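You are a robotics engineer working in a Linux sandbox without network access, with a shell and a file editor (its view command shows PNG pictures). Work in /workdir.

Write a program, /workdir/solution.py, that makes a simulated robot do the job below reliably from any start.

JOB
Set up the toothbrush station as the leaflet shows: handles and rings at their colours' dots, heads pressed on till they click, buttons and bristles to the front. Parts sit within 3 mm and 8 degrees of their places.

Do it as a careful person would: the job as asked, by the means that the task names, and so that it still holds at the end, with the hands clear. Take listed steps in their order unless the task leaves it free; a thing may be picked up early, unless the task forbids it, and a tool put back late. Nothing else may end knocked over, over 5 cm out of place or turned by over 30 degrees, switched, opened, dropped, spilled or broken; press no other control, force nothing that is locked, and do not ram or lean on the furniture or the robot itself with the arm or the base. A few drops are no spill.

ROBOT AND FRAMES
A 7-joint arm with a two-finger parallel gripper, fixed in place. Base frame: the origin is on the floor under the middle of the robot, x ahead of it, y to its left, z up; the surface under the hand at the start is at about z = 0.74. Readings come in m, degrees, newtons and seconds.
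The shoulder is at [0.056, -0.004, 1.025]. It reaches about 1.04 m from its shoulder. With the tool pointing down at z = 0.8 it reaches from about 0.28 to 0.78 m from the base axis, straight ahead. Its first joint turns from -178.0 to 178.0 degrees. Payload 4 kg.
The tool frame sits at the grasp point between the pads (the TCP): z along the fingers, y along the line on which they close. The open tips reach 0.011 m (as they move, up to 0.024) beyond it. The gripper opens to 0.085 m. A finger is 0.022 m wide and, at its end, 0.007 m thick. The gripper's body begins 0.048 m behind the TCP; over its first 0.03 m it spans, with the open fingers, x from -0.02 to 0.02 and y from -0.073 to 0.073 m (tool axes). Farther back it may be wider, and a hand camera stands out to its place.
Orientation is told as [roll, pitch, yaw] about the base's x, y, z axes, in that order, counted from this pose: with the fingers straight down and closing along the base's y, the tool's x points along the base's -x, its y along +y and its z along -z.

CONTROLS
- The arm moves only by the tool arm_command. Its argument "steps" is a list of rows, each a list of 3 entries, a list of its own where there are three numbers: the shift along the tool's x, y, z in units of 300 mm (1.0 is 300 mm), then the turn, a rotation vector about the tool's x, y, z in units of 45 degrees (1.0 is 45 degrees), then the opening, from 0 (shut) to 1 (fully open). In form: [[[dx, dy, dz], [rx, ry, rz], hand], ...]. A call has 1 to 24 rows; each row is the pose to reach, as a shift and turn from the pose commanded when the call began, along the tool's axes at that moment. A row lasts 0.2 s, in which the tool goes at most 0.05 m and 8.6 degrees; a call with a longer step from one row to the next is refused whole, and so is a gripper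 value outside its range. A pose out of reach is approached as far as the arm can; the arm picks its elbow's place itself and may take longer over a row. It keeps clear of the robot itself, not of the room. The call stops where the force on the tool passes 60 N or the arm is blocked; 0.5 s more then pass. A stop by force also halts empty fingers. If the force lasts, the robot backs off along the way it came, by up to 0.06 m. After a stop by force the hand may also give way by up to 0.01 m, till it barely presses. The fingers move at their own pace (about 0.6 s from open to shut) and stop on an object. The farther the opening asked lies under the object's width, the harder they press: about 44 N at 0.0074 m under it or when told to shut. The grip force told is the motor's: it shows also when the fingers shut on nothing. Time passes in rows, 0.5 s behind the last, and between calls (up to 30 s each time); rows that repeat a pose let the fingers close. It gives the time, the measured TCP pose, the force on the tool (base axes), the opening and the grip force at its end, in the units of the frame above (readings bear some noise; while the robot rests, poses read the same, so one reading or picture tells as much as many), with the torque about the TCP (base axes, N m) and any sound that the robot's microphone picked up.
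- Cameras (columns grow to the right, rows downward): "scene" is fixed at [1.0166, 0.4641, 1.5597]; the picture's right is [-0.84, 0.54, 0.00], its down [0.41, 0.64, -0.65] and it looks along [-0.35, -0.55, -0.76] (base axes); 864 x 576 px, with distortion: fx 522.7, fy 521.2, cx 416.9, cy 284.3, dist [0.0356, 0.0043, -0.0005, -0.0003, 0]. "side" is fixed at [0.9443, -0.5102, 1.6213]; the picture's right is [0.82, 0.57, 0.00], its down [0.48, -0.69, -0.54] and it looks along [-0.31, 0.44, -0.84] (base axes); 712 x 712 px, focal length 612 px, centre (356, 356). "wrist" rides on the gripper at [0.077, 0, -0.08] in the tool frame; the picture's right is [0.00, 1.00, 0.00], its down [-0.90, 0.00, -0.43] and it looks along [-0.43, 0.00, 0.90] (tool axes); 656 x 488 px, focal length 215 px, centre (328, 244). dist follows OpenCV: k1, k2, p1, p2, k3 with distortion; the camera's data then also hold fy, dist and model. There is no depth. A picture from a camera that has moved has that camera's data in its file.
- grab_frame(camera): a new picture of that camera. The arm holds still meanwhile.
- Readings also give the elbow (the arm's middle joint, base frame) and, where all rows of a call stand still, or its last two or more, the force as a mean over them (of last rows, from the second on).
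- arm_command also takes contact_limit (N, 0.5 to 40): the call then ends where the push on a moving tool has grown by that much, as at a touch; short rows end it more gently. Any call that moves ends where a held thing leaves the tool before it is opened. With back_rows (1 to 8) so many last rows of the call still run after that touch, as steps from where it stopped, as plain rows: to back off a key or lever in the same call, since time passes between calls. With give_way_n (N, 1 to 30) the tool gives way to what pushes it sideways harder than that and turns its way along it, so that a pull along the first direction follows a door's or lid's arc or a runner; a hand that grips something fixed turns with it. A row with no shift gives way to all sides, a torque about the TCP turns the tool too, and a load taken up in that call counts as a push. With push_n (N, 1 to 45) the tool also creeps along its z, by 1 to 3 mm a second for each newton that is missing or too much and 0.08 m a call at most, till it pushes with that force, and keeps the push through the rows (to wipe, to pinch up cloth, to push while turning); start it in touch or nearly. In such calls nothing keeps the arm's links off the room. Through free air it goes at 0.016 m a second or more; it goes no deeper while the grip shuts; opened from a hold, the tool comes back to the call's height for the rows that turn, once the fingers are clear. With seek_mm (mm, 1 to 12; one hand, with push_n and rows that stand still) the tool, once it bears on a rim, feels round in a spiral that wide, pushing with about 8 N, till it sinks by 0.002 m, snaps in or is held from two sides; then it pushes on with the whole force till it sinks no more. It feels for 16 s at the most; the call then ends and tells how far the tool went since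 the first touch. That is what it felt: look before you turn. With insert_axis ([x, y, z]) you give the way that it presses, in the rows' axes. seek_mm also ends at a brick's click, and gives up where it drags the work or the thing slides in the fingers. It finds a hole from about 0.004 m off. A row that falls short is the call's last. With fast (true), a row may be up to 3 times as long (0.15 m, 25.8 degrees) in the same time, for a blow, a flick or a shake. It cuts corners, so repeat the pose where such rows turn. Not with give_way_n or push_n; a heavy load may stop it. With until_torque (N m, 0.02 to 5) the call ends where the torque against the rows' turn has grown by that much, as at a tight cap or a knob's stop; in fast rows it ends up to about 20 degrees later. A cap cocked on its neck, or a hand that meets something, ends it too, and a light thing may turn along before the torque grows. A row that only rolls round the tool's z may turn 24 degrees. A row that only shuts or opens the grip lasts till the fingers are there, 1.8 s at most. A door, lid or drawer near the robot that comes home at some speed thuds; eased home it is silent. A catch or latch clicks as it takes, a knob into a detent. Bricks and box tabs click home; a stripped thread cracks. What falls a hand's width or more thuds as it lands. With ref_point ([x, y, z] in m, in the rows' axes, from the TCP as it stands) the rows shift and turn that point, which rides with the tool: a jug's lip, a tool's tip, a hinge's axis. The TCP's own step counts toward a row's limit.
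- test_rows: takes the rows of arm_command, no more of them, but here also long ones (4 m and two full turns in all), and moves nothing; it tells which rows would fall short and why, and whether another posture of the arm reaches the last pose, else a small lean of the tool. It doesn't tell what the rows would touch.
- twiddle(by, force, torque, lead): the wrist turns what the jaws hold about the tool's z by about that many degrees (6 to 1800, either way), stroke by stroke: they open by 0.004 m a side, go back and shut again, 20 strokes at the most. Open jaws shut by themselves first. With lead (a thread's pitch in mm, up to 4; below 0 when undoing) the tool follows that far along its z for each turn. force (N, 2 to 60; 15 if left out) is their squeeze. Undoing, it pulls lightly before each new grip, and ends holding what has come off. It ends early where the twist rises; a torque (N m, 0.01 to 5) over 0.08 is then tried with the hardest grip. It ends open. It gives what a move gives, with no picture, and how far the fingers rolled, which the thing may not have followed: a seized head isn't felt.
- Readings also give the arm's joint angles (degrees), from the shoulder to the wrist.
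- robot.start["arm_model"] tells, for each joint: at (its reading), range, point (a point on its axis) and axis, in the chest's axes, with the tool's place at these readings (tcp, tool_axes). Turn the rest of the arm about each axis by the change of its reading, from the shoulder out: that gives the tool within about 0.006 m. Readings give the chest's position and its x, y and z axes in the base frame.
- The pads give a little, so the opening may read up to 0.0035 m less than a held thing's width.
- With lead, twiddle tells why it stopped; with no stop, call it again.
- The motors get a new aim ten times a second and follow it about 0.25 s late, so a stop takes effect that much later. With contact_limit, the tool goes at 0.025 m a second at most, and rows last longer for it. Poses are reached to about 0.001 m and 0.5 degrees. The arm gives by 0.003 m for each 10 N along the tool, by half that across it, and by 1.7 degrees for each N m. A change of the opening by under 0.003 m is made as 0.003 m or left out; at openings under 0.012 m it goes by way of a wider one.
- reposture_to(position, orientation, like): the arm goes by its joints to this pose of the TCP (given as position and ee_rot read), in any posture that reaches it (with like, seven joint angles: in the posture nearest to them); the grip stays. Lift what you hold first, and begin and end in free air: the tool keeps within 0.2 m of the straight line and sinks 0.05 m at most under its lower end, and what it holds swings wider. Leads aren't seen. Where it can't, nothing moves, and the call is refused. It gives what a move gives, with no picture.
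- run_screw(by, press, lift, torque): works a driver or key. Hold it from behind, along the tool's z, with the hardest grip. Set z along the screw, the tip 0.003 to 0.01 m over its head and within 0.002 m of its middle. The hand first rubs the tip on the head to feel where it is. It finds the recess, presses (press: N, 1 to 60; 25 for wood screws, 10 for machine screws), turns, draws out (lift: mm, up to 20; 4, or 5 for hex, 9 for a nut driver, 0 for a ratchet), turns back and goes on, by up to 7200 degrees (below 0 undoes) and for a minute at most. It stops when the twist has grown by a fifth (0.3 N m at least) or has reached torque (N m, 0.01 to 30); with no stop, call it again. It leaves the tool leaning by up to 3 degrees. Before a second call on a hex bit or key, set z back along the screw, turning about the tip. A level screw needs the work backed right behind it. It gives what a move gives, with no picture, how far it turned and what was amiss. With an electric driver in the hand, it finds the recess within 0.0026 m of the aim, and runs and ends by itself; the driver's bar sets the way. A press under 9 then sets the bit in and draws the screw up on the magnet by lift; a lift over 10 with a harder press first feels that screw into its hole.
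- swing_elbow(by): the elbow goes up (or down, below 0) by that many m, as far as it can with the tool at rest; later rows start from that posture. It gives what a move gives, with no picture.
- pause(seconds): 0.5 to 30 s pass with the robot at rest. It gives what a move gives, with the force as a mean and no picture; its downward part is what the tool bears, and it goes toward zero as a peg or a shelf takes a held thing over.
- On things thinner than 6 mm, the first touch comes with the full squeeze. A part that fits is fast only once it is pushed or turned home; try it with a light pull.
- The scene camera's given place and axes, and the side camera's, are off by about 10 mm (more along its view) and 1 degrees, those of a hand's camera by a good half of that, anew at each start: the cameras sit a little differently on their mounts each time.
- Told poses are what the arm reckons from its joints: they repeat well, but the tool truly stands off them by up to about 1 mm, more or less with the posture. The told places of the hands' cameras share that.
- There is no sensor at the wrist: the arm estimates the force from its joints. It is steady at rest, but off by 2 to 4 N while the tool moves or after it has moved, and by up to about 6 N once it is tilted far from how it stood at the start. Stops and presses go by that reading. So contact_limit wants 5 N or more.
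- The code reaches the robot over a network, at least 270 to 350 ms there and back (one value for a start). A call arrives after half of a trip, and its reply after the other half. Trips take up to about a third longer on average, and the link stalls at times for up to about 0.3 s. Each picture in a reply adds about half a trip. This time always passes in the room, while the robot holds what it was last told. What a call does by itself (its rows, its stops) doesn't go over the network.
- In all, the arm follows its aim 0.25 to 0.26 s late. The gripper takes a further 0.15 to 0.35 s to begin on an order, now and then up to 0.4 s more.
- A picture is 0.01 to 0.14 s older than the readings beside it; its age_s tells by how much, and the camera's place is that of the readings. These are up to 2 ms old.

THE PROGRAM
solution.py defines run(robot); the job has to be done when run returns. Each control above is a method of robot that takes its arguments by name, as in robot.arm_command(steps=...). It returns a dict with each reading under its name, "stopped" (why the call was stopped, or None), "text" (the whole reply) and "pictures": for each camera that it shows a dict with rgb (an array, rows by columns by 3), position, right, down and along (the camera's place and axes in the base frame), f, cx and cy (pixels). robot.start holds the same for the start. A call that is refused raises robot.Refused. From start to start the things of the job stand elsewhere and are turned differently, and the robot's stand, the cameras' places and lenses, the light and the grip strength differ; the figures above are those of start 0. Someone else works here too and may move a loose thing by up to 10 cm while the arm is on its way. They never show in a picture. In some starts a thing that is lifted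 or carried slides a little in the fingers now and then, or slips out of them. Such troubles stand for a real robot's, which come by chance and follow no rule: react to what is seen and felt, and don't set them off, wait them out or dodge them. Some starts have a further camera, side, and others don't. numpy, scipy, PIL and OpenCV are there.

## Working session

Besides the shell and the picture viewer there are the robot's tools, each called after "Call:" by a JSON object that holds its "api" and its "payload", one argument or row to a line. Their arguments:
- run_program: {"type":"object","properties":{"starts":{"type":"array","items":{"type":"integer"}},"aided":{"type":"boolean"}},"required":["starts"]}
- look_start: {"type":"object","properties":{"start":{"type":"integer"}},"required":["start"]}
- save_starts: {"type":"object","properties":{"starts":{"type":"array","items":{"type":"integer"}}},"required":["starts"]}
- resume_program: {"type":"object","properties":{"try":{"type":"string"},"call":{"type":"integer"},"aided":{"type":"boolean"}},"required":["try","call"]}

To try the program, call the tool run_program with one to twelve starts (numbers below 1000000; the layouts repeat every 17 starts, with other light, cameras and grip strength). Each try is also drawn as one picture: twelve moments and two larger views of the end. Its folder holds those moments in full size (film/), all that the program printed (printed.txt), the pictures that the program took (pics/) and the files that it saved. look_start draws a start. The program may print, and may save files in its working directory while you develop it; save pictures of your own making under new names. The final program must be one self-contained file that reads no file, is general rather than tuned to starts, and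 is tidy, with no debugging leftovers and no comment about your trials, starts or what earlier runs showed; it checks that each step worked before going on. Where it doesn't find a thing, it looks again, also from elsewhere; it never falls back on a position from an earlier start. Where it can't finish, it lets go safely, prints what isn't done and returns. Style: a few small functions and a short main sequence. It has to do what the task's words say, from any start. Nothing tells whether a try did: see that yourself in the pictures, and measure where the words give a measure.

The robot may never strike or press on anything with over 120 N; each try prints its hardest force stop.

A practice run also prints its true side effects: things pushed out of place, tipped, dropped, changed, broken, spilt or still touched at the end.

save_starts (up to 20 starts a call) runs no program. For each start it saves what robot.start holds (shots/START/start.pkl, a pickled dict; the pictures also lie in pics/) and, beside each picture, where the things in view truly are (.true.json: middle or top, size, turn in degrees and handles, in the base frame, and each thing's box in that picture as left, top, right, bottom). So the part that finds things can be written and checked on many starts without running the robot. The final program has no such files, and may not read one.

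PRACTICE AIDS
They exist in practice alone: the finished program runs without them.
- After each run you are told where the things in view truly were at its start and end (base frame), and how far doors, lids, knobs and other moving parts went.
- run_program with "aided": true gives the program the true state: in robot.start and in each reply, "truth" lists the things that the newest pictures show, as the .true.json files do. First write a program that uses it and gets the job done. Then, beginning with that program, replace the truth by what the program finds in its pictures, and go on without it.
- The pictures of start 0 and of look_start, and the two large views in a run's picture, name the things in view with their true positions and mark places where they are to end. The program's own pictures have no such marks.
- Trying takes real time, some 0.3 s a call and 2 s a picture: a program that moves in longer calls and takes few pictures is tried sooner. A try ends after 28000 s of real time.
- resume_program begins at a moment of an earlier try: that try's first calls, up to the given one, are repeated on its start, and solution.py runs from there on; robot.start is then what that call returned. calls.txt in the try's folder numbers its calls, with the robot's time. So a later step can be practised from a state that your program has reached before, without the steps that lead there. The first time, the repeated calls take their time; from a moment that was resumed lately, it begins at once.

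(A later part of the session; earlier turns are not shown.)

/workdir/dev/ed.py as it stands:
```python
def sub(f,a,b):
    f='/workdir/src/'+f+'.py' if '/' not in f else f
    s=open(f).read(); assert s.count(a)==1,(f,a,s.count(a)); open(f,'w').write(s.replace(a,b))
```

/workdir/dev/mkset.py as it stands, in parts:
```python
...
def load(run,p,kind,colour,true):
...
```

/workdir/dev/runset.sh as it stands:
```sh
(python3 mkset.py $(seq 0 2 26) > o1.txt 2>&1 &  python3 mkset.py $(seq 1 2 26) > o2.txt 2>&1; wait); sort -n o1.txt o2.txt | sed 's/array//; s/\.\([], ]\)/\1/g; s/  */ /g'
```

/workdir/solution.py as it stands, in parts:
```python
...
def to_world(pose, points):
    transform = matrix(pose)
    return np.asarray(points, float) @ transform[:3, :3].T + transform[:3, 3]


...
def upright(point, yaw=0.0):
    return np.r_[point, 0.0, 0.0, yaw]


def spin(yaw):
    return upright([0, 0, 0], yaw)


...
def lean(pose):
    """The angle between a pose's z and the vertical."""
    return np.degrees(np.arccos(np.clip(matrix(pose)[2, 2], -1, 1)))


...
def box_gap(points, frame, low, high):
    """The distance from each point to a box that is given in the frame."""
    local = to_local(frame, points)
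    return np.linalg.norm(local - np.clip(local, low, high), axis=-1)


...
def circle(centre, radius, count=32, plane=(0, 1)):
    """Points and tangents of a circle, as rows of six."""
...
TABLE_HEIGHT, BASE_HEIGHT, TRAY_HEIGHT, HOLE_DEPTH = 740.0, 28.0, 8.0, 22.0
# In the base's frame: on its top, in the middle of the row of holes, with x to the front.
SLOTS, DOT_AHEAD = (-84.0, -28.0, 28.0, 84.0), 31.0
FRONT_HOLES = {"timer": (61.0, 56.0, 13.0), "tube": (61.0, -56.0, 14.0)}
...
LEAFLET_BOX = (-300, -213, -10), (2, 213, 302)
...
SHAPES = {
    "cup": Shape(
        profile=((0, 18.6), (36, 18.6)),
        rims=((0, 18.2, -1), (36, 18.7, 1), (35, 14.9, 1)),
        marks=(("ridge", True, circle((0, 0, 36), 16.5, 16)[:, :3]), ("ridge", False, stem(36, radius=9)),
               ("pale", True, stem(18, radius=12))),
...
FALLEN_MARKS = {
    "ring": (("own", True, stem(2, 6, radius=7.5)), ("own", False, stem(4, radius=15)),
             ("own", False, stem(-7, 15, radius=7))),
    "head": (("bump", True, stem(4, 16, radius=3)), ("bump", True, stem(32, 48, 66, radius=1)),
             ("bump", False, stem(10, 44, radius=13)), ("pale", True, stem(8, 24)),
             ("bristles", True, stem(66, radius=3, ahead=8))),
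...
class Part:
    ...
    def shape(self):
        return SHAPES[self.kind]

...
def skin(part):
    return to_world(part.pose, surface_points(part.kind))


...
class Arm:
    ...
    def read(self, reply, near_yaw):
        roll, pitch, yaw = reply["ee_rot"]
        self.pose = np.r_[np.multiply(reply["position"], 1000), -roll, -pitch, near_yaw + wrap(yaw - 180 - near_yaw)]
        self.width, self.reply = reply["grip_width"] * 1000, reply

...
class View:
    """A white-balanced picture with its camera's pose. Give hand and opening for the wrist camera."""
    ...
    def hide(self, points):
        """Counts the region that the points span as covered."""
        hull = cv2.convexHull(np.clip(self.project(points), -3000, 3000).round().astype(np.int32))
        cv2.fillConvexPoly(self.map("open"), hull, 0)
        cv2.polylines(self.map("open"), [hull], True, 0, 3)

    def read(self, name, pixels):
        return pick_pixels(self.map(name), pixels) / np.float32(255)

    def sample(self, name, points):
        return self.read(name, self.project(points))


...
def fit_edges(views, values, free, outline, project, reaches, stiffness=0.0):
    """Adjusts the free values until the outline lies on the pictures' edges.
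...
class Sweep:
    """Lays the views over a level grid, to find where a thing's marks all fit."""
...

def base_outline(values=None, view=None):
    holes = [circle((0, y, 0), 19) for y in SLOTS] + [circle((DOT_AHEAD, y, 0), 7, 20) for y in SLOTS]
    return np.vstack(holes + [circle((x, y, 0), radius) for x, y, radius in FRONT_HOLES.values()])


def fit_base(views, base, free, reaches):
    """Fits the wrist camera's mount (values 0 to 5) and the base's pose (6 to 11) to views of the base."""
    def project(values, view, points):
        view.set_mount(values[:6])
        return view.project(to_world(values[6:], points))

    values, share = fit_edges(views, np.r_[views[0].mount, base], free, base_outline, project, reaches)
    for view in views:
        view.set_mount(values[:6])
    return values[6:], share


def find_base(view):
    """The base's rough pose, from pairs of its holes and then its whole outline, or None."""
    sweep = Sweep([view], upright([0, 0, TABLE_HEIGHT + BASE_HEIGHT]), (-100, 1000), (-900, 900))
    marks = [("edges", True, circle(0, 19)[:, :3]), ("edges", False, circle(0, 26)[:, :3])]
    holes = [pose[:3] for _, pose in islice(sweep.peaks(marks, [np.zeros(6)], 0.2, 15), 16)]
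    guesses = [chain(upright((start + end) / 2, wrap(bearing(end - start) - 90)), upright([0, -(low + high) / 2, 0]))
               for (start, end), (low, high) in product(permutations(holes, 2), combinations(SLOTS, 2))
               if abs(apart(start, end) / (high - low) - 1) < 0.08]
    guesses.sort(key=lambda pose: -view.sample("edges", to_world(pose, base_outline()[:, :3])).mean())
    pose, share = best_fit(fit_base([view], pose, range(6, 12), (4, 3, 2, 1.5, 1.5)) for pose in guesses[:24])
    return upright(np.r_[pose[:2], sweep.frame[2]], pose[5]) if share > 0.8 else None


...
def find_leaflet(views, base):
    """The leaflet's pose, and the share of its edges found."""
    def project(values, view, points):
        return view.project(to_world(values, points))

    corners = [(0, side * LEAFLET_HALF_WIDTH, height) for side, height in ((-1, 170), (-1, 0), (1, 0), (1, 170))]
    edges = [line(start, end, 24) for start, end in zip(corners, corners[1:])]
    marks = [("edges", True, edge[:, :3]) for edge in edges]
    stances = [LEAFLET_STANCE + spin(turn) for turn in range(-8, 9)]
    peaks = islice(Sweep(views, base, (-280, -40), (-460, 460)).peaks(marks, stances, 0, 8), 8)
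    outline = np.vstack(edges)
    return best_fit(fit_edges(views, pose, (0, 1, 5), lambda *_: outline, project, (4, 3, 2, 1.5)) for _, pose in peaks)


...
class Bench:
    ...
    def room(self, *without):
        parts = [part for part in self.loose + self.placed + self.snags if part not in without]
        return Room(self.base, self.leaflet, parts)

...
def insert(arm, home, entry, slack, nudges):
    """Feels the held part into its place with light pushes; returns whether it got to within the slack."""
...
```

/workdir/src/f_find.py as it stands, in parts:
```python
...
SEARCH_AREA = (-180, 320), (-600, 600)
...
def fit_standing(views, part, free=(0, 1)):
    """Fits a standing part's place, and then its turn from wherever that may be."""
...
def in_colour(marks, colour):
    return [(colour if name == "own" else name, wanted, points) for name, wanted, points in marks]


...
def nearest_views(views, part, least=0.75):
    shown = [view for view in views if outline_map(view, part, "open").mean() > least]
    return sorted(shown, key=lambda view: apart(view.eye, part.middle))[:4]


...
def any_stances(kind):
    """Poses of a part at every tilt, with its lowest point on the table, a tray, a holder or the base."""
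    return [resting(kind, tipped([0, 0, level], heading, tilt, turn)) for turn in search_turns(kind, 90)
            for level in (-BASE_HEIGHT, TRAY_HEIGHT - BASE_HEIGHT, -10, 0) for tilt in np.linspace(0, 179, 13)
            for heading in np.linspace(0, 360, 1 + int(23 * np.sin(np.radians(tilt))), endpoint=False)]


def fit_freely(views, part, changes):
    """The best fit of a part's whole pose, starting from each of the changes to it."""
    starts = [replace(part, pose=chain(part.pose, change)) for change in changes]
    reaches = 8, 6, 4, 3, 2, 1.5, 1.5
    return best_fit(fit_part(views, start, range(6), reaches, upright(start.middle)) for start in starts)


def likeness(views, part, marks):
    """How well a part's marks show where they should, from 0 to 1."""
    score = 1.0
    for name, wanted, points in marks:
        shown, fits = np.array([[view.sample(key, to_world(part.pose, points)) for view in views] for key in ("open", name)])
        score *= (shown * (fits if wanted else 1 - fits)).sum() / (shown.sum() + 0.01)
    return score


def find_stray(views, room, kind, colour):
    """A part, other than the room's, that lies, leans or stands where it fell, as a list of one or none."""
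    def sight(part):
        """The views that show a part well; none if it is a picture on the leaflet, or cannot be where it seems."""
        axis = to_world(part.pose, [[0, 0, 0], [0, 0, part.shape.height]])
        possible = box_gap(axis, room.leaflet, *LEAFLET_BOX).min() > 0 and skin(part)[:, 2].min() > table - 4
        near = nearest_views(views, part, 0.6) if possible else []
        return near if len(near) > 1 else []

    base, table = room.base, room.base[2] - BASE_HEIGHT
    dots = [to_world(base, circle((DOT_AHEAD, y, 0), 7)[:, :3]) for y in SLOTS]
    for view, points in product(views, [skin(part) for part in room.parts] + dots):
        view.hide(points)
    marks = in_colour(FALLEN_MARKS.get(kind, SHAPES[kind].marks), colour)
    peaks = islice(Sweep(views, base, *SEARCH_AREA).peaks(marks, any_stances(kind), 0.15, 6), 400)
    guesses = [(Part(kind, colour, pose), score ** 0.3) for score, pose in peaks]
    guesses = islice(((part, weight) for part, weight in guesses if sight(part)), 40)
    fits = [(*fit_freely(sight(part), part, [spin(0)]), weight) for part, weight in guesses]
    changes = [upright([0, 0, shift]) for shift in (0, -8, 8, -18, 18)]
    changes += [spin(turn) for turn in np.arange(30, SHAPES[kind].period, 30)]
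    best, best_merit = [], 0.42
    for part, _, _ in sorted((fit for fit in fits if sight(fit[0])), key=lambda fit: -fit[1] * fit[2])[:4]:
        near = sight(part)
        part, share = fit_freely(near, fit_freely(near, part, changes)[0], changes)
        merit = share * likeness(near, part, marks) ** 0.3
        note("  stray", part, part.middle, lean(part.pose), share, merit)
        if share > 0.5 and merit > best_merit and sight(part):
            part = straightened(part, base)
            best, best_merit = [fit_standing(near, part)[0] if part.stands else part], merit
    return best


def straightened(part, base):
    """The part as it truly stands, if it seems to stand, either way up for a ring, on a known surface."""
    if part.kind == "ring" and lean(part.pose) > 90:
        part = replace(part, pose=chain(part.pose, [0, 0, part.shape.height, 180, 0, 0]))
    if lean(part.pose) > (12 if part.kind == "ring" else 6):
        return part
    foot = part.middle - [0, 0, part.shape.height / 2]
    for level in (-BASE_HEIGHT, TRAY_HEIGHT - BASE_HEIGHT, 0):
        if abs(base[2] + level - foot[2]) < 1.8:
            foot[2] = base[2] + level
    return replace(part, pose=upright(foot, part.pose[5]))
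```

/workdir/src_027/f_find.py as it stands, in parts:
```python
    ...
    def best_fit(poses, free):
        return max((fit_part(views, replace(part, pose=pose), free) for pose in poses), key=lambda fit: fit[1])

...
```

```bash
cd /workdir; python3 - <<'E'
import sys; sys.path.insert(0,'dev')
from ed import sub
sub('e_base','''def base_outline(values=None, view=None):
    holes = [circle((0, y, 0), 19) for y in SLOTS] + [circle((DOT_AHEAD, y, 0), 7, 20) for y in SLOTS]
    return np.vstack(holes + [circle((x, y, 0), radius) for x, y, radius in FRONT_HOLES.values()])
''','''DOTS = [circle((DOT_AHEAD, y, 0), 7, 20) for y in SLOTS]
BASE_OUTLINE = np.vstack([circle((0, y, 0), HOLE_RADIUS) for y in SLOTS] + DOTS
                         + [circle((x, y, 0), radius) for x, y, radius in FRONT_HOLES.values()])
''')
sub('e_base','free, base_outline, project','free, lambda *_: BASE_OUTLINE, project')
sub('e_base','base_outline()[:, :3]','BASE_OUTLINE[:, :3]')
sub('e_base','circle(0, 19)[:, :3]), ("edges", False, circle(0, 26)[:, :3])]','circle(0, HOLE_RADIUS)[:, :3]), ("edges", False, circle(0, HOLE_RADIUS + 7)[:, :3])]')
sub('b_parts','SLOTS, DOT_AHEAD = (-84.0, -28.0, 28.0, 84.0), 31.0','SLOTS, HOLE_RADIUS, DOT_AHEAD = (-84.0, -28.0, 28.0, 84.0), 19.0, 31.0')
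sub('e_base','''    outline = np.vstack(edges)
    return best_fit(fit_edges(views, pose, (0, 1, 5), lambda *_: outline, project, (4, 3, 2, 1.5)) for _, pose in peaks)''',
'''    return best_fit(fit_edges(views, pose, (0, 1, 5), lambda *_: np.vstack(edges), project, (4, 3, 2, 1.5))
                    for _, pose in peaks)''')
s=open('src/f_find.py').read()
a=s.index('def likeness'); b=s.index('def straightened')
s=s[:a]+'''def likeness(views, part, marks):
    """How well a part's marks show where they should, from 0 to 1."""
    score = 1.0
    for name, wanted, points in marks:
        points = to_world(part.pose, points)
        shown, fits = np.array([[view.sample(key, points) for view in views] for key in ("open", name)])
        score *= (shown * (fits if wanted else 1 - fits)).sum() / (shown.sum() + 0.01)
    return score


def sight(views, part, room):
    """The views that show a stray part well; none if it is a picture on the leaflet, or cannot be where it seems."""
    axis = to_world(part.pose, [[0, 0, 0], [0, 0, part.shape.height]])
    if box_gap(axis, room.leaflet, *LEAFLET_BOX).min() == 0 or skin(part)[:, 2].min() < room.base[2] - BASE_HEIGHT - 4:
        return []
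    near = nearest_views(views, part, 0.6)
    return near if len(near) > 1 else []


def stray_guesses(views, room, kind, colour, marks):
    """The four likeliest poses of a stray part, roughly fitted."""
    peaks = islice(Sweep(views, room.base, *SEARCH_AREA).peaks(marks, any_stances(kind), 0.15, 6), 400)
    guesses = [(Part(kind, colour, pose), score ** 0.3) for score, pose in peaks]
    guesses = islice(((part, weight) for part, weight in guesses if sight(views, part, room)), 40)
    fits = [(*fit_freely(sight(views, part, room), part, [spin(0)]), weight) for part, weight in guesses]
    return [part for part, _, _ in sorted(fits, key=lambda fit: -fit[1] * fit[2]) if sight(views, part, room)][:4]


def find_stray(views, room, kind, colour):
    """A part, other than the room's, that lies, leans or stands where it fell, as a list of one or none."""
    known = [skin(part) for part in room.parts] + [to_world(room.base, dot[:, :3]) for dot in DOTS]
    for view, points in product(views, known):
        view.hide(points)
    marks = in_colour(FALLEN_MARKS.get(kind, SHAPES[kind].marks), colour)
    changes = [upright([0, 0, shift]) for shift in (0, -8, 8, -18, 18)]
    changes += [spin(turn) for turn in np.arange(30, SHAPES[kind].period, 30)]
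    best, best_merit = [], 0.42
    for guess in stray_guesses(views, room, kind, colour, marks):
        near = sight(views, guess, room)
        part, share = fit_freely(near, fit_freely(near, guess, changes)[0], changes)
        merit = share * likeness(near, part, marks) ** 0.3
        note("  stray", part, part.middle, lean(part.pose), share, merit)
        if share > 0.5 and merit > best_merit and sight(views, part, room):
            part = straightened(part, room.base)
            best, best_merit = [fit_standing(near, part)[0] if part.stands else part], merit
    return best


'''+s[b:]
open('src/f_find.py','w').write(s)
E
dev/build.sh final; awk 'length>120{print FILENAME": "FNR": "length}' solution.py; python3 dev/lint.py; cd dev; bash runset.sh | cut -d'|' -f1 > after.txt; cut -d'|' -f1 before.txt | diff - after.txt; cd ..; python3 - <<'E'
exec(open('/workdir/dev/lib.py').read())
def note(*a): pass
for s in (217,373,12): print([find_base(View(p)).round() for c,p in pickle.load(open(f'shots/{s}/start.pkl','rb'))['pictures'].items() if c!='wrist'])
E
```

```text
1501 solution.py
long fit_edges 30
undefined []
157 functions
6c6
< 5 start0 276 timer -> (([627, 93, 778]), 'err', 0) 
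---
> 5 start0 276 timer -> (([628, 93, 778]), 'err', 0) 
26c26
< 25 start357 134 head -> (([ 501, -119, 775]), 'err', 296) 
---
> 25 start357 134 head -> (([748, 42, 747]), 'err', 1) 
[array([549., -94., 768.,   0.,   0.,  -0.]), array([528., -78., 768.,   0.,   0.,   0.])]
[array([580.,   5., 768.,   0.,   0.,   2.]), array([596.,   5., 768.,   0.,   0.,   1.])]
[array([ 468., -374.,  768.,    0.,    0.,  -45.]), array([ 466., -372.,  768.,    0.,    0.,  -45.])]
```

```bash
cd /workdir && ls && wc -l solution.py && python3 dev/lint.py; grep -n "note(" solution.py | head
```

```text
__pycache__
dev
pics
runs
shots
solution.py
solution_013.py
solution_027.py
src
src_012
src_013
src_016
src_021
src_027
start0
v
1501 solution.py
long fit_edges 30
undefined []
157 functions
## 017 findings: real slip-outs in 3 of 6 (near the pick, first 430 mm), 6/7 recovered. Dead tries all died in a survey -> suspect OOM (12 procs in 4 GB). dev/replay.py RUN maxcalls = offline replay w/ RSS.
##  fails: ring fell home (false strays first); 'arm does not get there' in survey after stand_up (start0 c1107); lying tube grip width (start9); cocked cup (start5); handle near/under leaflet (3, 8, 12)
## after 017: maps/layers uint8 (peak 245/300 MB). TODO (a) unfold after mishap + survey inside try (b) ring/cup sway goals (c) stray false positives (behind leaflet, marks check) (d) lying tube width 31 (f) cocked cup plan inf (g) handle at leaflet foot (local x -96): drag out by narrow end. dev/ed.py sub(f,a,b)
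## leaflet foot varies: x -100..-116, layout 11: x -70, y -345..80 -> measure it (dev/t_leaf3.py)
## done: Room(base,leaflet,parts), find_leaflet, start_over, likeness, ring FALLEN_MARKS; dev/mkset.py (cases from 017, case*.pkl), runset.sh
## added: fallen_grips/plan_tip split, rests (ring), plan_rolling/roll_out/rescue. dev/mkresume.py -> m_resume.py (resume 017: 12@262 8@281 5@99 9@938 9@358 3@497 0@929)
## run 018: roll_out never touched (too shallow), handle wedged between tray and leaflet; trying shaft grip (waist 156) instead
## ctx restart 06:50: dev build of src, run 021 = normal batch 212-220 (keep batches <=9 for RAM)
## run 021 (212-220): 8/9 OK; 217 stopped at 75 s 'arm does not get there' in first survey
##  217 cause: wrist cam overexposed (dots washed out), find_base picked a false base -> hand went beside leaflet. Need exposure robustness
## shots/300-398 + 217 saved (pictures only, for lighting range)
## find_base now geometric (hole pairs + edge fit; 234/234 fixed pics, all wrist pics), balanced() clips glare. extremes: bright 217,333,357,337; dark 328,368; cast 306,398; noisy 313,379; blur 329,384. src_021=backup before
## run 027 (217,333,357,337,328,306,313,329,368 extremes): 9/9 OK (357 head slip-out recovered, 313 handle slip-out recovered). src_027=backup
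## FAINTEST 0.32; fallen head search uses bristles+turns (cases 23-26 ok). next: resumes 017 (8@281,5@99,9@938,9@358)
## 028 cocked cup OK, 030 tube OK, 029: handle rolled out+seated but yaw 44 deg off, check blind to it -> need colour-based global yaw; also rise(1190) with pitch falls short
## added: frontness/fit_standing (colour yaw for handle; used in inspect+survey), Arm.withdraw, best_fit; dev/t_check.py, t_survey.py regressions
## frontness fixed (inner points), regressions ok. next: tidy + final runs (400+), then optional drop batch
```

```bash
cd /workdir && sed -n 1,520p solution.py
```

```text
"""Sets up the toothbrush station: cups, handles, rings, heads, then timer and tube.

Lengths are in mm and angles in degrees. A pose is [x, y, z, roll, pitch, yaw] in the base frame.
A part's frame stands on the middle of its foot, with z up and x to its front. The hand's frame
sits at the TCP, with z back along the fingers and x toward the wrist camera.
"""
from collections import Counter
from contextlib import suppress
from copy import copy
from dataclasses import dataclass, replace
from functools import lru_cache, reduce
from itertools import combinations, cycle, islice, permutations, product

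import cv2
import numpy as np
from scipy.ndimage import gaussian_filter1d
from scipy.optimize import linear_sum_assignment
from scipy.spatial.transform import Rotation


class Trouble(Exception):
    """A step that did not work."""


# ---------------------------------------------------------------- geometry

def matrix(pose):
    result = np.eye(4)
    result[:3, :3] = Rotation.from_euler("xyz", pose[3:], degrees=True).as_matrix()
    result[:3, 3] = pose[:3]
    return result


def pose_of(transform, near_yaw=0.0):
    angles = Rotation.from_matrix(transform[:3, :3]).as_euler("xyz", degrees=True)
    angles[2] = near_yaw + wrap(angles[2] - near_yaw)
    return np.r_[transform[:3, 3], angles]


def chain(*poses):
    """The last pose, given in the frame of the one before it, and so on, in the first one's frame."""
    return pose_of(reduce(np.matmul, map(matrix, poses)), sum(pose[5] for pose in poses))


def inverse(pose):
    return pose_of(np.linalg.inv(matrix(pose)), -pose[5])


def to_world(pose, points):
    transform = matrix(pose)
    return np.asarray(points, float) @ transform[:3, :3].T + transform[:3, 3]


def to_local(pose, points):
    transform = matrix(pose)
    return (np.asarray(points, float) - transform[:3, 3]) @ transform[:3, :3]


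def wrap(angle, period=360):
    return (angle + period / 2) % period - period / 2


def upright(point, yaw=0.0):
    return np.r_[point, 0.0, 0.0, yaw]


def spin(yaw):
    return upright([0, 0, 0], yaw)


def tipped(point, heading, tilt, turn):
    """A pose that leans by the tilt toward the heading, and is turned about its own z."""
    return chain(upright(point, heading), [0, 0, 0, 0, tilt, 0], spin(turn))


def bearing(vector):
    return np.degrees(np.arctan2(vector[1], vector[0]))


def lean(pose):
    """The angle between a pose's z and the vertical."""
    return np.degrees(np.arccos(np.clip(matrix(pose)[2, 2], -1, 1)))


def raised(pose, height):
    return pose + [0, 0, height, 0, 0, 0]


def shifted(pose, ahead, left, height):
    """The pose, moved along its heading, across it and up."""
    return pose + np.r_[to_world(spin(pose[5]), [ahead, left, height]), 0, 0, 0]


def apart(a, b):
    return float(np.hypot(a[0] - b[0], a[1] - b[1]))


def unit(vectors):
    return vectors / (np.linalg.norm(vectors, axis=-1, keepdims=True) + 1e-9)


def box_gap(points, frame, low, high):
    """The distance from each point to a box that is given in the frame."""
    local = to_local(frame, points)
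    return np.linalg.norm(local - np.clip(local, low, high), axis=-1)


def ramp(values, low, high):
    return np.clip((values - low) / (high - low), 0, 1)


def circle(centre, radius, count=32, plane=(0, 1)):
    """Points and tangents of a circle, as rows of six."""
    angles = np.linspace(0, 2 * np.pi, count, endpoint=False)
    rows = np.zeros((count, 6))
    rows[:, plane] = radius * np.c_[np.cos(angles), np.sin(angles)]
    rows[:, np.add(plane, 3)] = np.c_[-np.sin(angles), np.cos(angles)]
    rows[:, :3] += centre
    return rows


def line(start, end, count=12):
    """Points and tangents of a straight edge, as rows of six."""
    points = np.linspace(start, end, count + 2)[1:-1]
    return np.c_[points, np.tile(unit(np.subtract(end, start)), (count, 1))]


# ---------------------------------------------------------------- the station and its parts

COLOURS = ("teal", "pink", "blue", "yellow")
TABLE_HEIGHT, BASE_HEIGHT, TRAY_HEIGHT, HOLE_DEPTH = 740.0, 28.0, 8.0, 22.0
# In the base's frame: on its top, in the middle of the row of holes, with x to the front.
SLOTS, HOLE_RADIUS, DOT_AHEAD = (-84.0, -28.0, 28.0, 84.0), 19.0, 31.0
FRONT_HOLES = {"timer": (61.0, 56.0, 13.0), "tube": (61.0, -56.0, 14.0)}
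BASE_BOX = (-33, -115, -BASE_HEIGHT), (87, 115, 0)
# The leaflet, an A3 sheet, leans back behind the base. Its frame is in the middle of its lower edge.
LEAFLET_STANCE, LEAFLET_HALF_WIDTH = np.array([0, 0, -22.6, 0, -29.6, 0]), 210
LEAFLET_BOX = (-300, -213, -10), (2, 213, 302)


def stem(*heights, radius=2.0, ahead=0.0):
    return np.vstack([circle((ahead, 0, height), radius, 8)[:, :3] for height in heights])


@dataclass(eq=False)
class Shape:
    """What a kind of part looks like and how it is held."""
    profile: tuple  # (height, radius) from foot to top; where it is oval, (height, radius along x, radius along y)
    rims: tuple  # (height, radius, side): visible circles, on a face that looks up (1), down (-1) or on the wall (0)
    marks: tuple  # (colour map, wanted, points); the map "own" stands for the part's colour
    width: float = 0.0  # between the pads
    grips: tuple = ()  # heights for the fingertips, the best first
    waists: tuple = ()  # heights at which to grip it when it has fallen over
    rests: tuple = (0,)  # tilts from which it settles upright by itself
    turns: tuple = (0,)  # directions of the hand's x from the part's front
    period: float = 0.0  # turns after which it looks the same; 0 if it is round
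    level: float = 0.0  # of its foot over the hole's floor, when it is home
    entry: float = HOLE_DEPTH  # how far over its home it meets what takes it
    slack: float = 3.0  # how far over its home a light push may end

    @property
    def height(self):
        return self.profile[-1][0]


SHAPES = {
    "cup": Shape(
        profile=((0, 18.6), (36, 18.6)),
        rims=((0, 18.2, -1), (36, 18.7, 1), (35, 14.9, 1)),
        marks=(("ridge", True, circle((0, 0, 36), 16.5, 16)[:, :3]), ("ridge", False, stem(36, radius=9)),
               ("pale", True, stem(18, radius=12))),
        width=36.3, grips=(23.5,), waists=(26, 18)),
    "handle": Shape(
        profile=((0, 14.2), (105, 13.8), (120, 12.8), (135.4, 10.5), (135.5, 5), (143, 5), (143.1, 2), (162, 2)),
        rims=((0, 13.6, -1), (135.4, 10.5, 1), (135.5, 5, 0), (143, 5, 1)),
        marks=(("own", True, stem(24, radius=8)), ("own", True, stem(112, radius=8)),
               ("own", False, stem(136, radius=24))),
        width=25.4, grips=(100,), waists=(75, 100, 50), turns=tuple(range(-35, 36, 7)), period=360, level=4, entry=32),
    "ring": Shape(
        profile=((0, 10), (8, 10)),
        rims=((0, 9.8, -1), (8, 10, 1), (7.6, 5.8, 1)),
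        marks=(("own", True, stem(4, 8, radius=7.5)), ("own", False, stem(4, radius=15)),
               ("own", False, stem(8, radius=1))),
        width=20.5, grips=(1.2,), waists=(4,), rests=(0, 40, 140, 180), level=139.4, entry=27),
    "head": Shape(
        profile=((0, 7), (18, 7.2), (45, 3.4), (60, 3), (60.1, 7), (73, 7)),
        rims=((0, 6.7, -1),),
        marks=(("bristles", True, stem(66, radius=3, ahead=8)), ("pale", True, stem(8, 24)),
               ("bristles", False, stem(8, 24)), ("pale", True, stem(68, ahead=-2))),
        width=13.3, grips=(48,), waists=(14,), period=360, level=147.5, entry=19, slack=12),
    "timer": Shape(
        profile=((0, 12.3), (84, 12.3)),
        rims=((0, 12, -1), (84, 12.3, 1), (73, 12.3, 0), (12, 12.3, 0)),
        marks=(("orange", True, stem(80, radius=9)), ("orange", True, stem(4, 80, radius=11)),
               ("orange", False, stem(84, radius=18))),
        width=24.5, grips=(66, 58), waists=(45, 65)),
    "tube": Shape(
        profile=((0, 13.4), (20, 13.5), (53, 12.5, 15), (80, 9, 17.6), (103, 4.6, 19.4), (121, 1, 21.2),
                 (127.6, 1, 21.2)),
        rims=((0, 12.7, -1), (22, 13.4, 0), (37.3, 13, 0), (52.3, 12.5, 0)),
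        marks=(("green", True, stem(8, radius=11)), ("green", True, stem(44, radius=11)),
               ("pale", True, stem(80, 112))),
        width=4, grips=(112,), waists=(42, 28), turns=(90,), period=180, slack=8),
    "peg": Shape(
        profile=((0, 4), (6, 4)),
        rims=((6, 4, 1),),
        marks=(("bump", True, stem(6)), ("bump", False, stem(6, radius=8)))),
}
# A fallen ring may hide its bore, a head has to stand out on the table, and only the sand tells a timer's foot.
FALLEN_MARKS = {
    "ring": (("own", True, stem(2, 6, radius=7.5)), ("own", False, stem(4, radius=15)),
             ("own", False, stem(-7, 15, radius=7))),
    "head": (("bump", True, stem(4, 16, radius=3)), ("bump", True, stem(32, 48, 66, radius=1)),
             ("bump", False, stem(10, 44, radius=13)), ("pale", True, stem(8, 24)),
             ("bristles", True, stem(66, radius=3, ahead=8))),
    "timer": (("orange", True, stem(6, radius=7)), ("orange", True, stem(78, radius=7)),
              ("pale", False, stem(20)), ("pale", True, stem(56, 64))),
}
BRISTLE_FRAME = np.array([0, 0, 66.5, 0, 90, 0])
BRISTLE_DISC = ((-4, 5.8), (0, 6.6), (11.6, 6)), ((-4, 5.5, -1), (4.2, 6.2, 0), (11.6, 5.7, 1))
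BORE = 5.9
PANEL, BUTTON = (13.5, 5.4, 49.7, 105.4), ((15.2, 0, 94.4), 3.9)
CIRCLE = np.linspace(0, 2 * np.pi, 128, endpoint=False)


@dataclass(eq=False)
class Part:
    kind: str
    colour: str
    pose: np.ndarray
    seat: np.ndarray = None  # where it belongs, once it has been put there

    @property
    def shape(self):
        return SHAPES[self.kind]

    @property
    def name(self):
        return self.kind, self.colour

    @property
    def middle(self):
        return to_world(self.pose, [0, 0, self.shape.height / 2])

    @property
    def stands(self):
        return lean(self.pose) < 1

    def __str__(self):
        return f"{self.colour} {self.kind}".strip()


def section(profile, heights):
    """A body's radii along x and y at the heights."""
    levels, radii = [row[0] for row in profile], np.array([(row[1], row[-1]) for row in profile])
    return np.stack([np.interp(heights, levels, column) for column in radii.T], -1)


def body_outline(profile, rims, eye, top=np.inf):
    """The edges of a round or oval body, as seen from the eye, up to the given height."""
    def surface(heights, angles):
        """Points, tangents along and round the body, and how far the wall there faces the eye."""
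        spoke = np.stack([np.cos(angles), np.sin(angles)], -1)
        radii, ones = section(profile, heights), np.ones(np.broadcast(heights, angles).shape)
        points = np.dstack([radii * spoke, heights * ones])
        along = np.dstack([(section(profile, heights + 0.01) - radii) / 0.01 * spoke, ones])
        around = unit(np.dstack([radii * spoke[..., ::-1] * [-1, 1], 0 * ones]))
        return points, along, around, (unit(np.cross(around, along)) * unit(eye - points)).sum(-1)

    low, high = profile[0][0], min(profile[-1][0], top)
    points, along, _, facing = surface(np.linspace(low, high, 8 + int((high - low) / 4))[1:-1, None], CIRCLE[None])
    grazed = (facing * np.roll(facing, 1, 1) < 0) & (facing.max(1, keepdims=True) > 0.05)
    rows = [np.c_[points[grazed], along[grazed]]]
    for height, radius, side in rims:
        points, _, around, facing = (value[0] for value in surface(np.array([[height]]), CIRCLE[None, ::4]))
        scale = np.r_[[radius / section(profile, height)[0]] * 2, 1]
        shown = ((eye[2] - height) * side > 0) | ((scale[0] > 0.9) & (facing > 0))
        rows.append(np.c_[points * scale, around][shown])
    return np.vstack(rows)


def part_outline(kind, eye):
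    """A part's visible edges in its own frame, as rows of points and tangents."""
    shape = SHAPES[kind]
    rows = [body_outline(shape.profile, shape.rims, eye, {"head": 56, "tube": 115}.get(kind, np.inf))]
    if kind == "handle" and eye[0] > 0.5 * np.hypot(*eye[:2]):
        ahead, half, low, high = PANEL
        rows += [line((ahead, y, low), (ahead, y, high)) for y in (-half, half)]
        rows += [line((ahead + 0.7, -half, z), (ahead + 0.7, half, z), 4) for z in (low, high)]
        rows.append(circle(*BUTTON, 12, (1, 2)))
    if kind == "head":
        disc = body_outline(*BRISTLE_DISC, to_local(BRISTLE_FRAME, eye))
        rows.append(np.c_[to_world(BRISTLE_FRAME, disc[:, :3]), disc[:, 3:] @ matrix(BRISTLE_FRAME)[:3, :3].T])
    if kind == "ring":
        bore = circle((0, 0, 0.4), BORE, 24)
        rows.append(bore[np.hypot(*(bore[:, :2] + (eye[:2] - bore[:, :2]) * 6 / eye[2]).T) < BORE])
    if kind == "tube":
        height, thick, wide = shape.profile[-1]
        rows.append(line((-thick * np.sign(eye[0]), -wide, height), (-thick * np.sign(eye[0]), wide, height), 20))
    return np.vstack(rows)


@lru_cache(None)
def surface_points(kind):
    outlines = [part_outline(kind, eye)[:, :3] for eye in circle((0, 0, 200), 300, 5)[:, :3]]
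    return np.vstack(outlines + [[0, 0, SHAPES[kind].height]])


def skin(part):
    return to_world(part.pose, surface_points(part.kind))


def resting(kind, pose):
    """The pose, raised until the part's lowest point is at the height that its foot was given."""
    return raised(pose, pose[2] - skin(Part(kind, "", pose))[:, 2].min())


# ---------------------------------------------------------------- the hand and the arm

FULL_OPENING, WIDE_OPENING, SLIT, TAKING_PLAY, PUTTING_PLAY = 85, 60, 2, 13.0, 9.0
TOOL_TO_HAND = np.diag([1.0, -1.0, -1.0])
CAMERA_PLACE = np.array([77.0, 0.0, 80.0])
CAMERA_AXES = Rotation.from_euler("y", 25.5, degrees=True).as_matrix() @ [[0, -1, 0], [-1, 0, 0], [0, 0, -1]]
UPPER_ARM, FOREARM, HAND_LENGTH = 421.0, 314.0, 309.5
WRIST_REACH, WRIST_BEND = 712.0, (12.0, 108.0)
SHOULDER, SAFE_HEIGHT = np.array([60.0, 0.0, 1025.0]), 1190.0


def finger_pivot(opening):
    """Where a finger hinges on its inner link: (y, z) in the hand's frame."""
    out = opening / 2 + 7.5
    return np.array([out, 77.1 - np.sqrt(57.5 ** 2 - (out - 13.2) ** 2)])


def tip_height(opening):
    return finger_pivot(opening)[1] - 44.2


@lru_cache(None)
def hand_balls(opening):
    """The hand as balls (x, y, z, radius) in its own frame."""
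    pivot = finger_pivot(opening)
    crank = np.arcsin(37 / 57.5) - np.arcsin((pivot[0] - 13.2) / 57.5) - 0.13
    knuckle = np.array([30.6 + 31.8 * np.cos(crank), 83.1 - 31.8 * np.sin(crank)])
    bars = [(pivot - [3.8, 41], pivot - [3.8, 10], 3.8, 12), (pivot + [3, -29], pivot + [3, 0], 4, 12),
            (pivot + [3, -10], pivot + [18, 6.5], 6, 14), (pivot + [18, 6.5], knuckle, 6, 14),
            (pivot, (13.2, 77.1), 6, 20)]
    balls = [(x, side * y, z, radius) for start, end, radius, half in bars for side in (1, -1)
             for y, z in np.linspace(start, end, 2 + int(apart(start, end) / 7.5))
             for x in np.linspace(radius - half, half - radius, half // 4)]
    balls += [(x, y, 60 + abs(y) / 3, 12) for x in (-8, 8) for y in (-24, -8, 8, 24)]
    balls += [(0, y, 80, 21) for y in (-25, 0, 25)] + [(0, 0, z, 40) for z in (108, 135)]
    balls += [(0, 0, z, 47) for z in range(175, 320, 35)] + [(58, y, 152, 21) for y in (-30, 0, 30)]
    balls += [(-42, y, z, 12) for y in (-7, 7) for z in (84, 98, 112)] + [(84, 0, 93, 20), (58, 0, 112, 12)]
    return np.array(balls)


def fits_in_hand(points, opening):
    """Whether points, given in the hand's frame, stay clear of the palm and the fingers' inner links."""
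    x, y, z = np.abs(points[:, 0]), np.abs(points[:, 1]), points[:, 2]
    out, height = finger_pivot(opening)
    room = np.interp(z, (height, 77.1), (out, 13.2)) - 6
    return not np.any((x < 21) & (z > 46.5) | (x < 20) & (z > height - 6) & (y > room) | (x < 42) & (z > 68))


def wrist_of(pose):
    return to_world(pose, [0, 0, HAND_LENGTH]) - SHOULDER


def outward(point):
    return bearing(point[:3] - SHOULDER)


def reachable(pose):
    """Whether the arm gets there with its elbow up and room left in its joints."""
    wrist = wrist_of(pose)
    span = np.linalg.norm(wrist)
    if span > WRIST_REACH + 0.1 or abs(pose[5] - outward(pose)) > 140:
        return False
    along = (span ** 2 + UPPER_ARM ** 2 - FOREARM ** 2) / (2 * span)
    up = unit(np.array([0, 0, 1]) - wrist * wrist[2] / span ** 2)
    forearm = unit(wrist / span * along + up * np.sqrt(max(UPPER_ARM ** 2 - along ** 2, 0)) - wrist)
    axes, side = matrix(pose)[:3, :3], unit(np.cross([0, 0, 1], wrist))
    x, y, z = forearm @ axes
    twist = np.arctan2(axes[:, 2] @ side, axes[:, 2] @ np.cross(side, forearm))
    twist, bend, roll = np.degrees([twist, np.arccos(np.clip(z, -1, 1)), np.arctan2(y, -x)])
    return abs(twist) < 100 and WRIST_BEND[0] < bend < WRIST_BEND[1] and abs(roll) < 155


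def drawn_in(pose):
    """The pose, moved level toward the shoulder as far as the arm's length demands."""
    wrist = wrist_of(pose)
    excess = max(np.hypot(*wrist[:2]) - np.sqrt(WRIST_REACH ** 2 - wrist[2] ** 2), 0)
    return pose - np.r_[unit(wrist[:2]) * excess, 0, 0, 0, 0]


def between(start, end, step=45.0, turn=7.5):
    """Evenly spaced poses after start, up to end."""
    change = end - start
    count = max(np.linalg.norm(change[:3]) / step, np.abs(change[3:]).sum() / turn, 1)
    return list(np.linspace(start, end, int(np.ceil(count)) + 1)[1:])


class Arm:
    """Moves the hand through poses, and keeps the last readings."""

    def __init__(self, robot):
        self.robot, self.opening = robot, robot.start["grip_width"] * 1000
        self.read(robot.start, outward(np.multiply(robot.start["position"], 1000)) + robot.start["joint angles"][6])

    def read(self, reply, near_yaw):
        roll, pitch, yaw = reply["ee_rot"]
        self.pose = np.r_[np.multiply(reply["position"], 1000), -roll, -pitch, near_yaw + wrap(yaw - 180 - near_yaw)]
        self.width, self.reply = reply["grip_width"] * 1000, reply

    def command(self, control, near_yaw, **arguments):
        try:
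            self.read(control(**arguments), near_yaw)
        except self.robot.Refused as refusal:
            raise Trouble(f"the robot refuses ({refusal})") from refusal

    def is_empty(self):
        """Whether the fingers have shut on nothing."""
        return self.opening == 0 and self.width < 0.6

    def follow(self, poses, **options):
        """Runs the poses as rows; returns why the arm stopped short, or None."""
        for first in range(0, len(poses), 24):
            steps = [np.linalg.inv(matrix(self.pose)) @ matrix(pose) for pose in poses[first:first + 24]]
            rows = [[(TOOL_TO_HAND @ step[:3, 3] / 300).tolist(),
                     (TOOL_TO_HAND @ Rotation.from_matrix(step[:3, :3]).as_rotvec(degrees=True) / 45).tolist(),
                     float(np.clip(self.opening / FULL_OPENING, 0, 1))] for step in steps]
            self.command(self.robot.arm_command, poses[first + len(rows) - 1][5], steps=rows, **options)
            if self.is_empty():
                raise Trouble("the fingers are empty")
            if self.reply["stopped"]:
                return self.reply["stopped"]
        return None

    def move(self, *corners, step=38.0):
        """Goes in straight lines from corner to corner, as far out as the arm's length allows."""
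        for corner in corners:
            for _ in range(3):
                poses = [drawn_in(pose) for pose in between(self.pose, corner, step)]
                stopped = self.follow(poses + poses[-1:])
                if stopped:
                    raise Trouble(f"the arm stopped on its way ({stopped})")
                if np.abs(self.pose - poses[-1]).max() < 4:
                    break
            else:
                raise Trouble("the arm does not get there")

    def align(self, pose):
        """Goes to a nearby pose, correcting until the readings agree with it."""
        for _ in range(5):
            self.move(pose, step=12)
            if apart(pose, self.pose) < 0.3:
                return

    def rise(self, height, step=38.0):
        self.move(raised(self.pose, height - self.pose[2]), step=step)

    def withdraw(self):
        """Goes up clear of everything, with the hand coming upright. Near its joints' limits it may fall short."""
        with suppress(Trouble):
            self.move(upright(np.r_[self.pose[:2], SAFE_HEIGHT], self.pose[5]))
        if self.pose[2] < SAFE_HEIGHT - 70:
            raise Trouble("the hand does not get clear")

    def lower(self, height, step=5.0, force=7):
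        """Goes straight down to the height, or until it pushes on something with that force."""
        self.follow(between(self.pose, raised(self.pose, height - self.pose[2]), step), contact_limit=force)

    def grip(self, opening):
        self.opening = min(opening, FULL_OPENING)
        self.follow([self.pose])

    def settle(self):
        self.command(self.robot.pause, self.pose[5], seconds=1.0)

    def unfold(self, pose):
        """Goes by the joints to the pose, into the posture with the elbow up."""
        self.command(self.robot.reposture_to, pose[5], position=(pose[:3] / 1000).tolist(),
                     orientation=[0.0, 0.0, float(wrap(pose[5] + 180))],
                     like=[float(outward(pose)), 25, 0, 65, 0, 90, 0])


# ---------------------------------------------------------------- pictures

class View:
    """A white-balanced picture with its camera's pose. Give hand and opening for the wrist camera."""

    def __init__(self, picture, hand=None, opening=None, mount=np.zeros(6)):
        self.image = balanced(picture["rgb"])
        self.focal = np.array([picture["f"], picture.get("fy", picture["f"])])
        self.centre = np.array([picture["cx"], picture["cy"]])
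        self.lens = np.r_[picture.get("dist", []), np.zeros(5)][:5]
        self.told = np.eye(4)
        self.told[:3, :3] = Rotation.from_matrix(np.c_[picture["right"], picture["down"], picture["along"]]).as_matrix()
        self.told[:3, 3] = np.multiply(picture["position"], 1000)
        self.hand, self.opening, self.maps = None, opening, {}
        if hand is not None:
            self.told[:3, :3] = self.told[:3, :3] @ CAMERA_AXES.T
            self.told[:3, 3] = hand[:3]
            self.hand = pose_of(self.told, hand[5])
        self.set_mount(mount)

    def set_mount(self, mount):
        """Mount is how far the wrist camera truly sits from its nominal place on the hand."""
        self.camera = self.told.copy()
        if self.hand is not None:
            self.camera = self.told @ matrix(mount + np.r_[CAMERA_PLACE, 0, 0, 0])
            self.camera[:3, :3] = self.camera[:3, :3] @ CAMERA_AXES
        self.eye, self.mount = self.camera[:3, 3], mount

    def from_hand(self):
        """The same view, with the hand's frame in place of the base frame."""
        view = copy(self)
        view.told, view.hand = np.eye(4), np.zeros(6)
        view.set_mount(self.mount)
```

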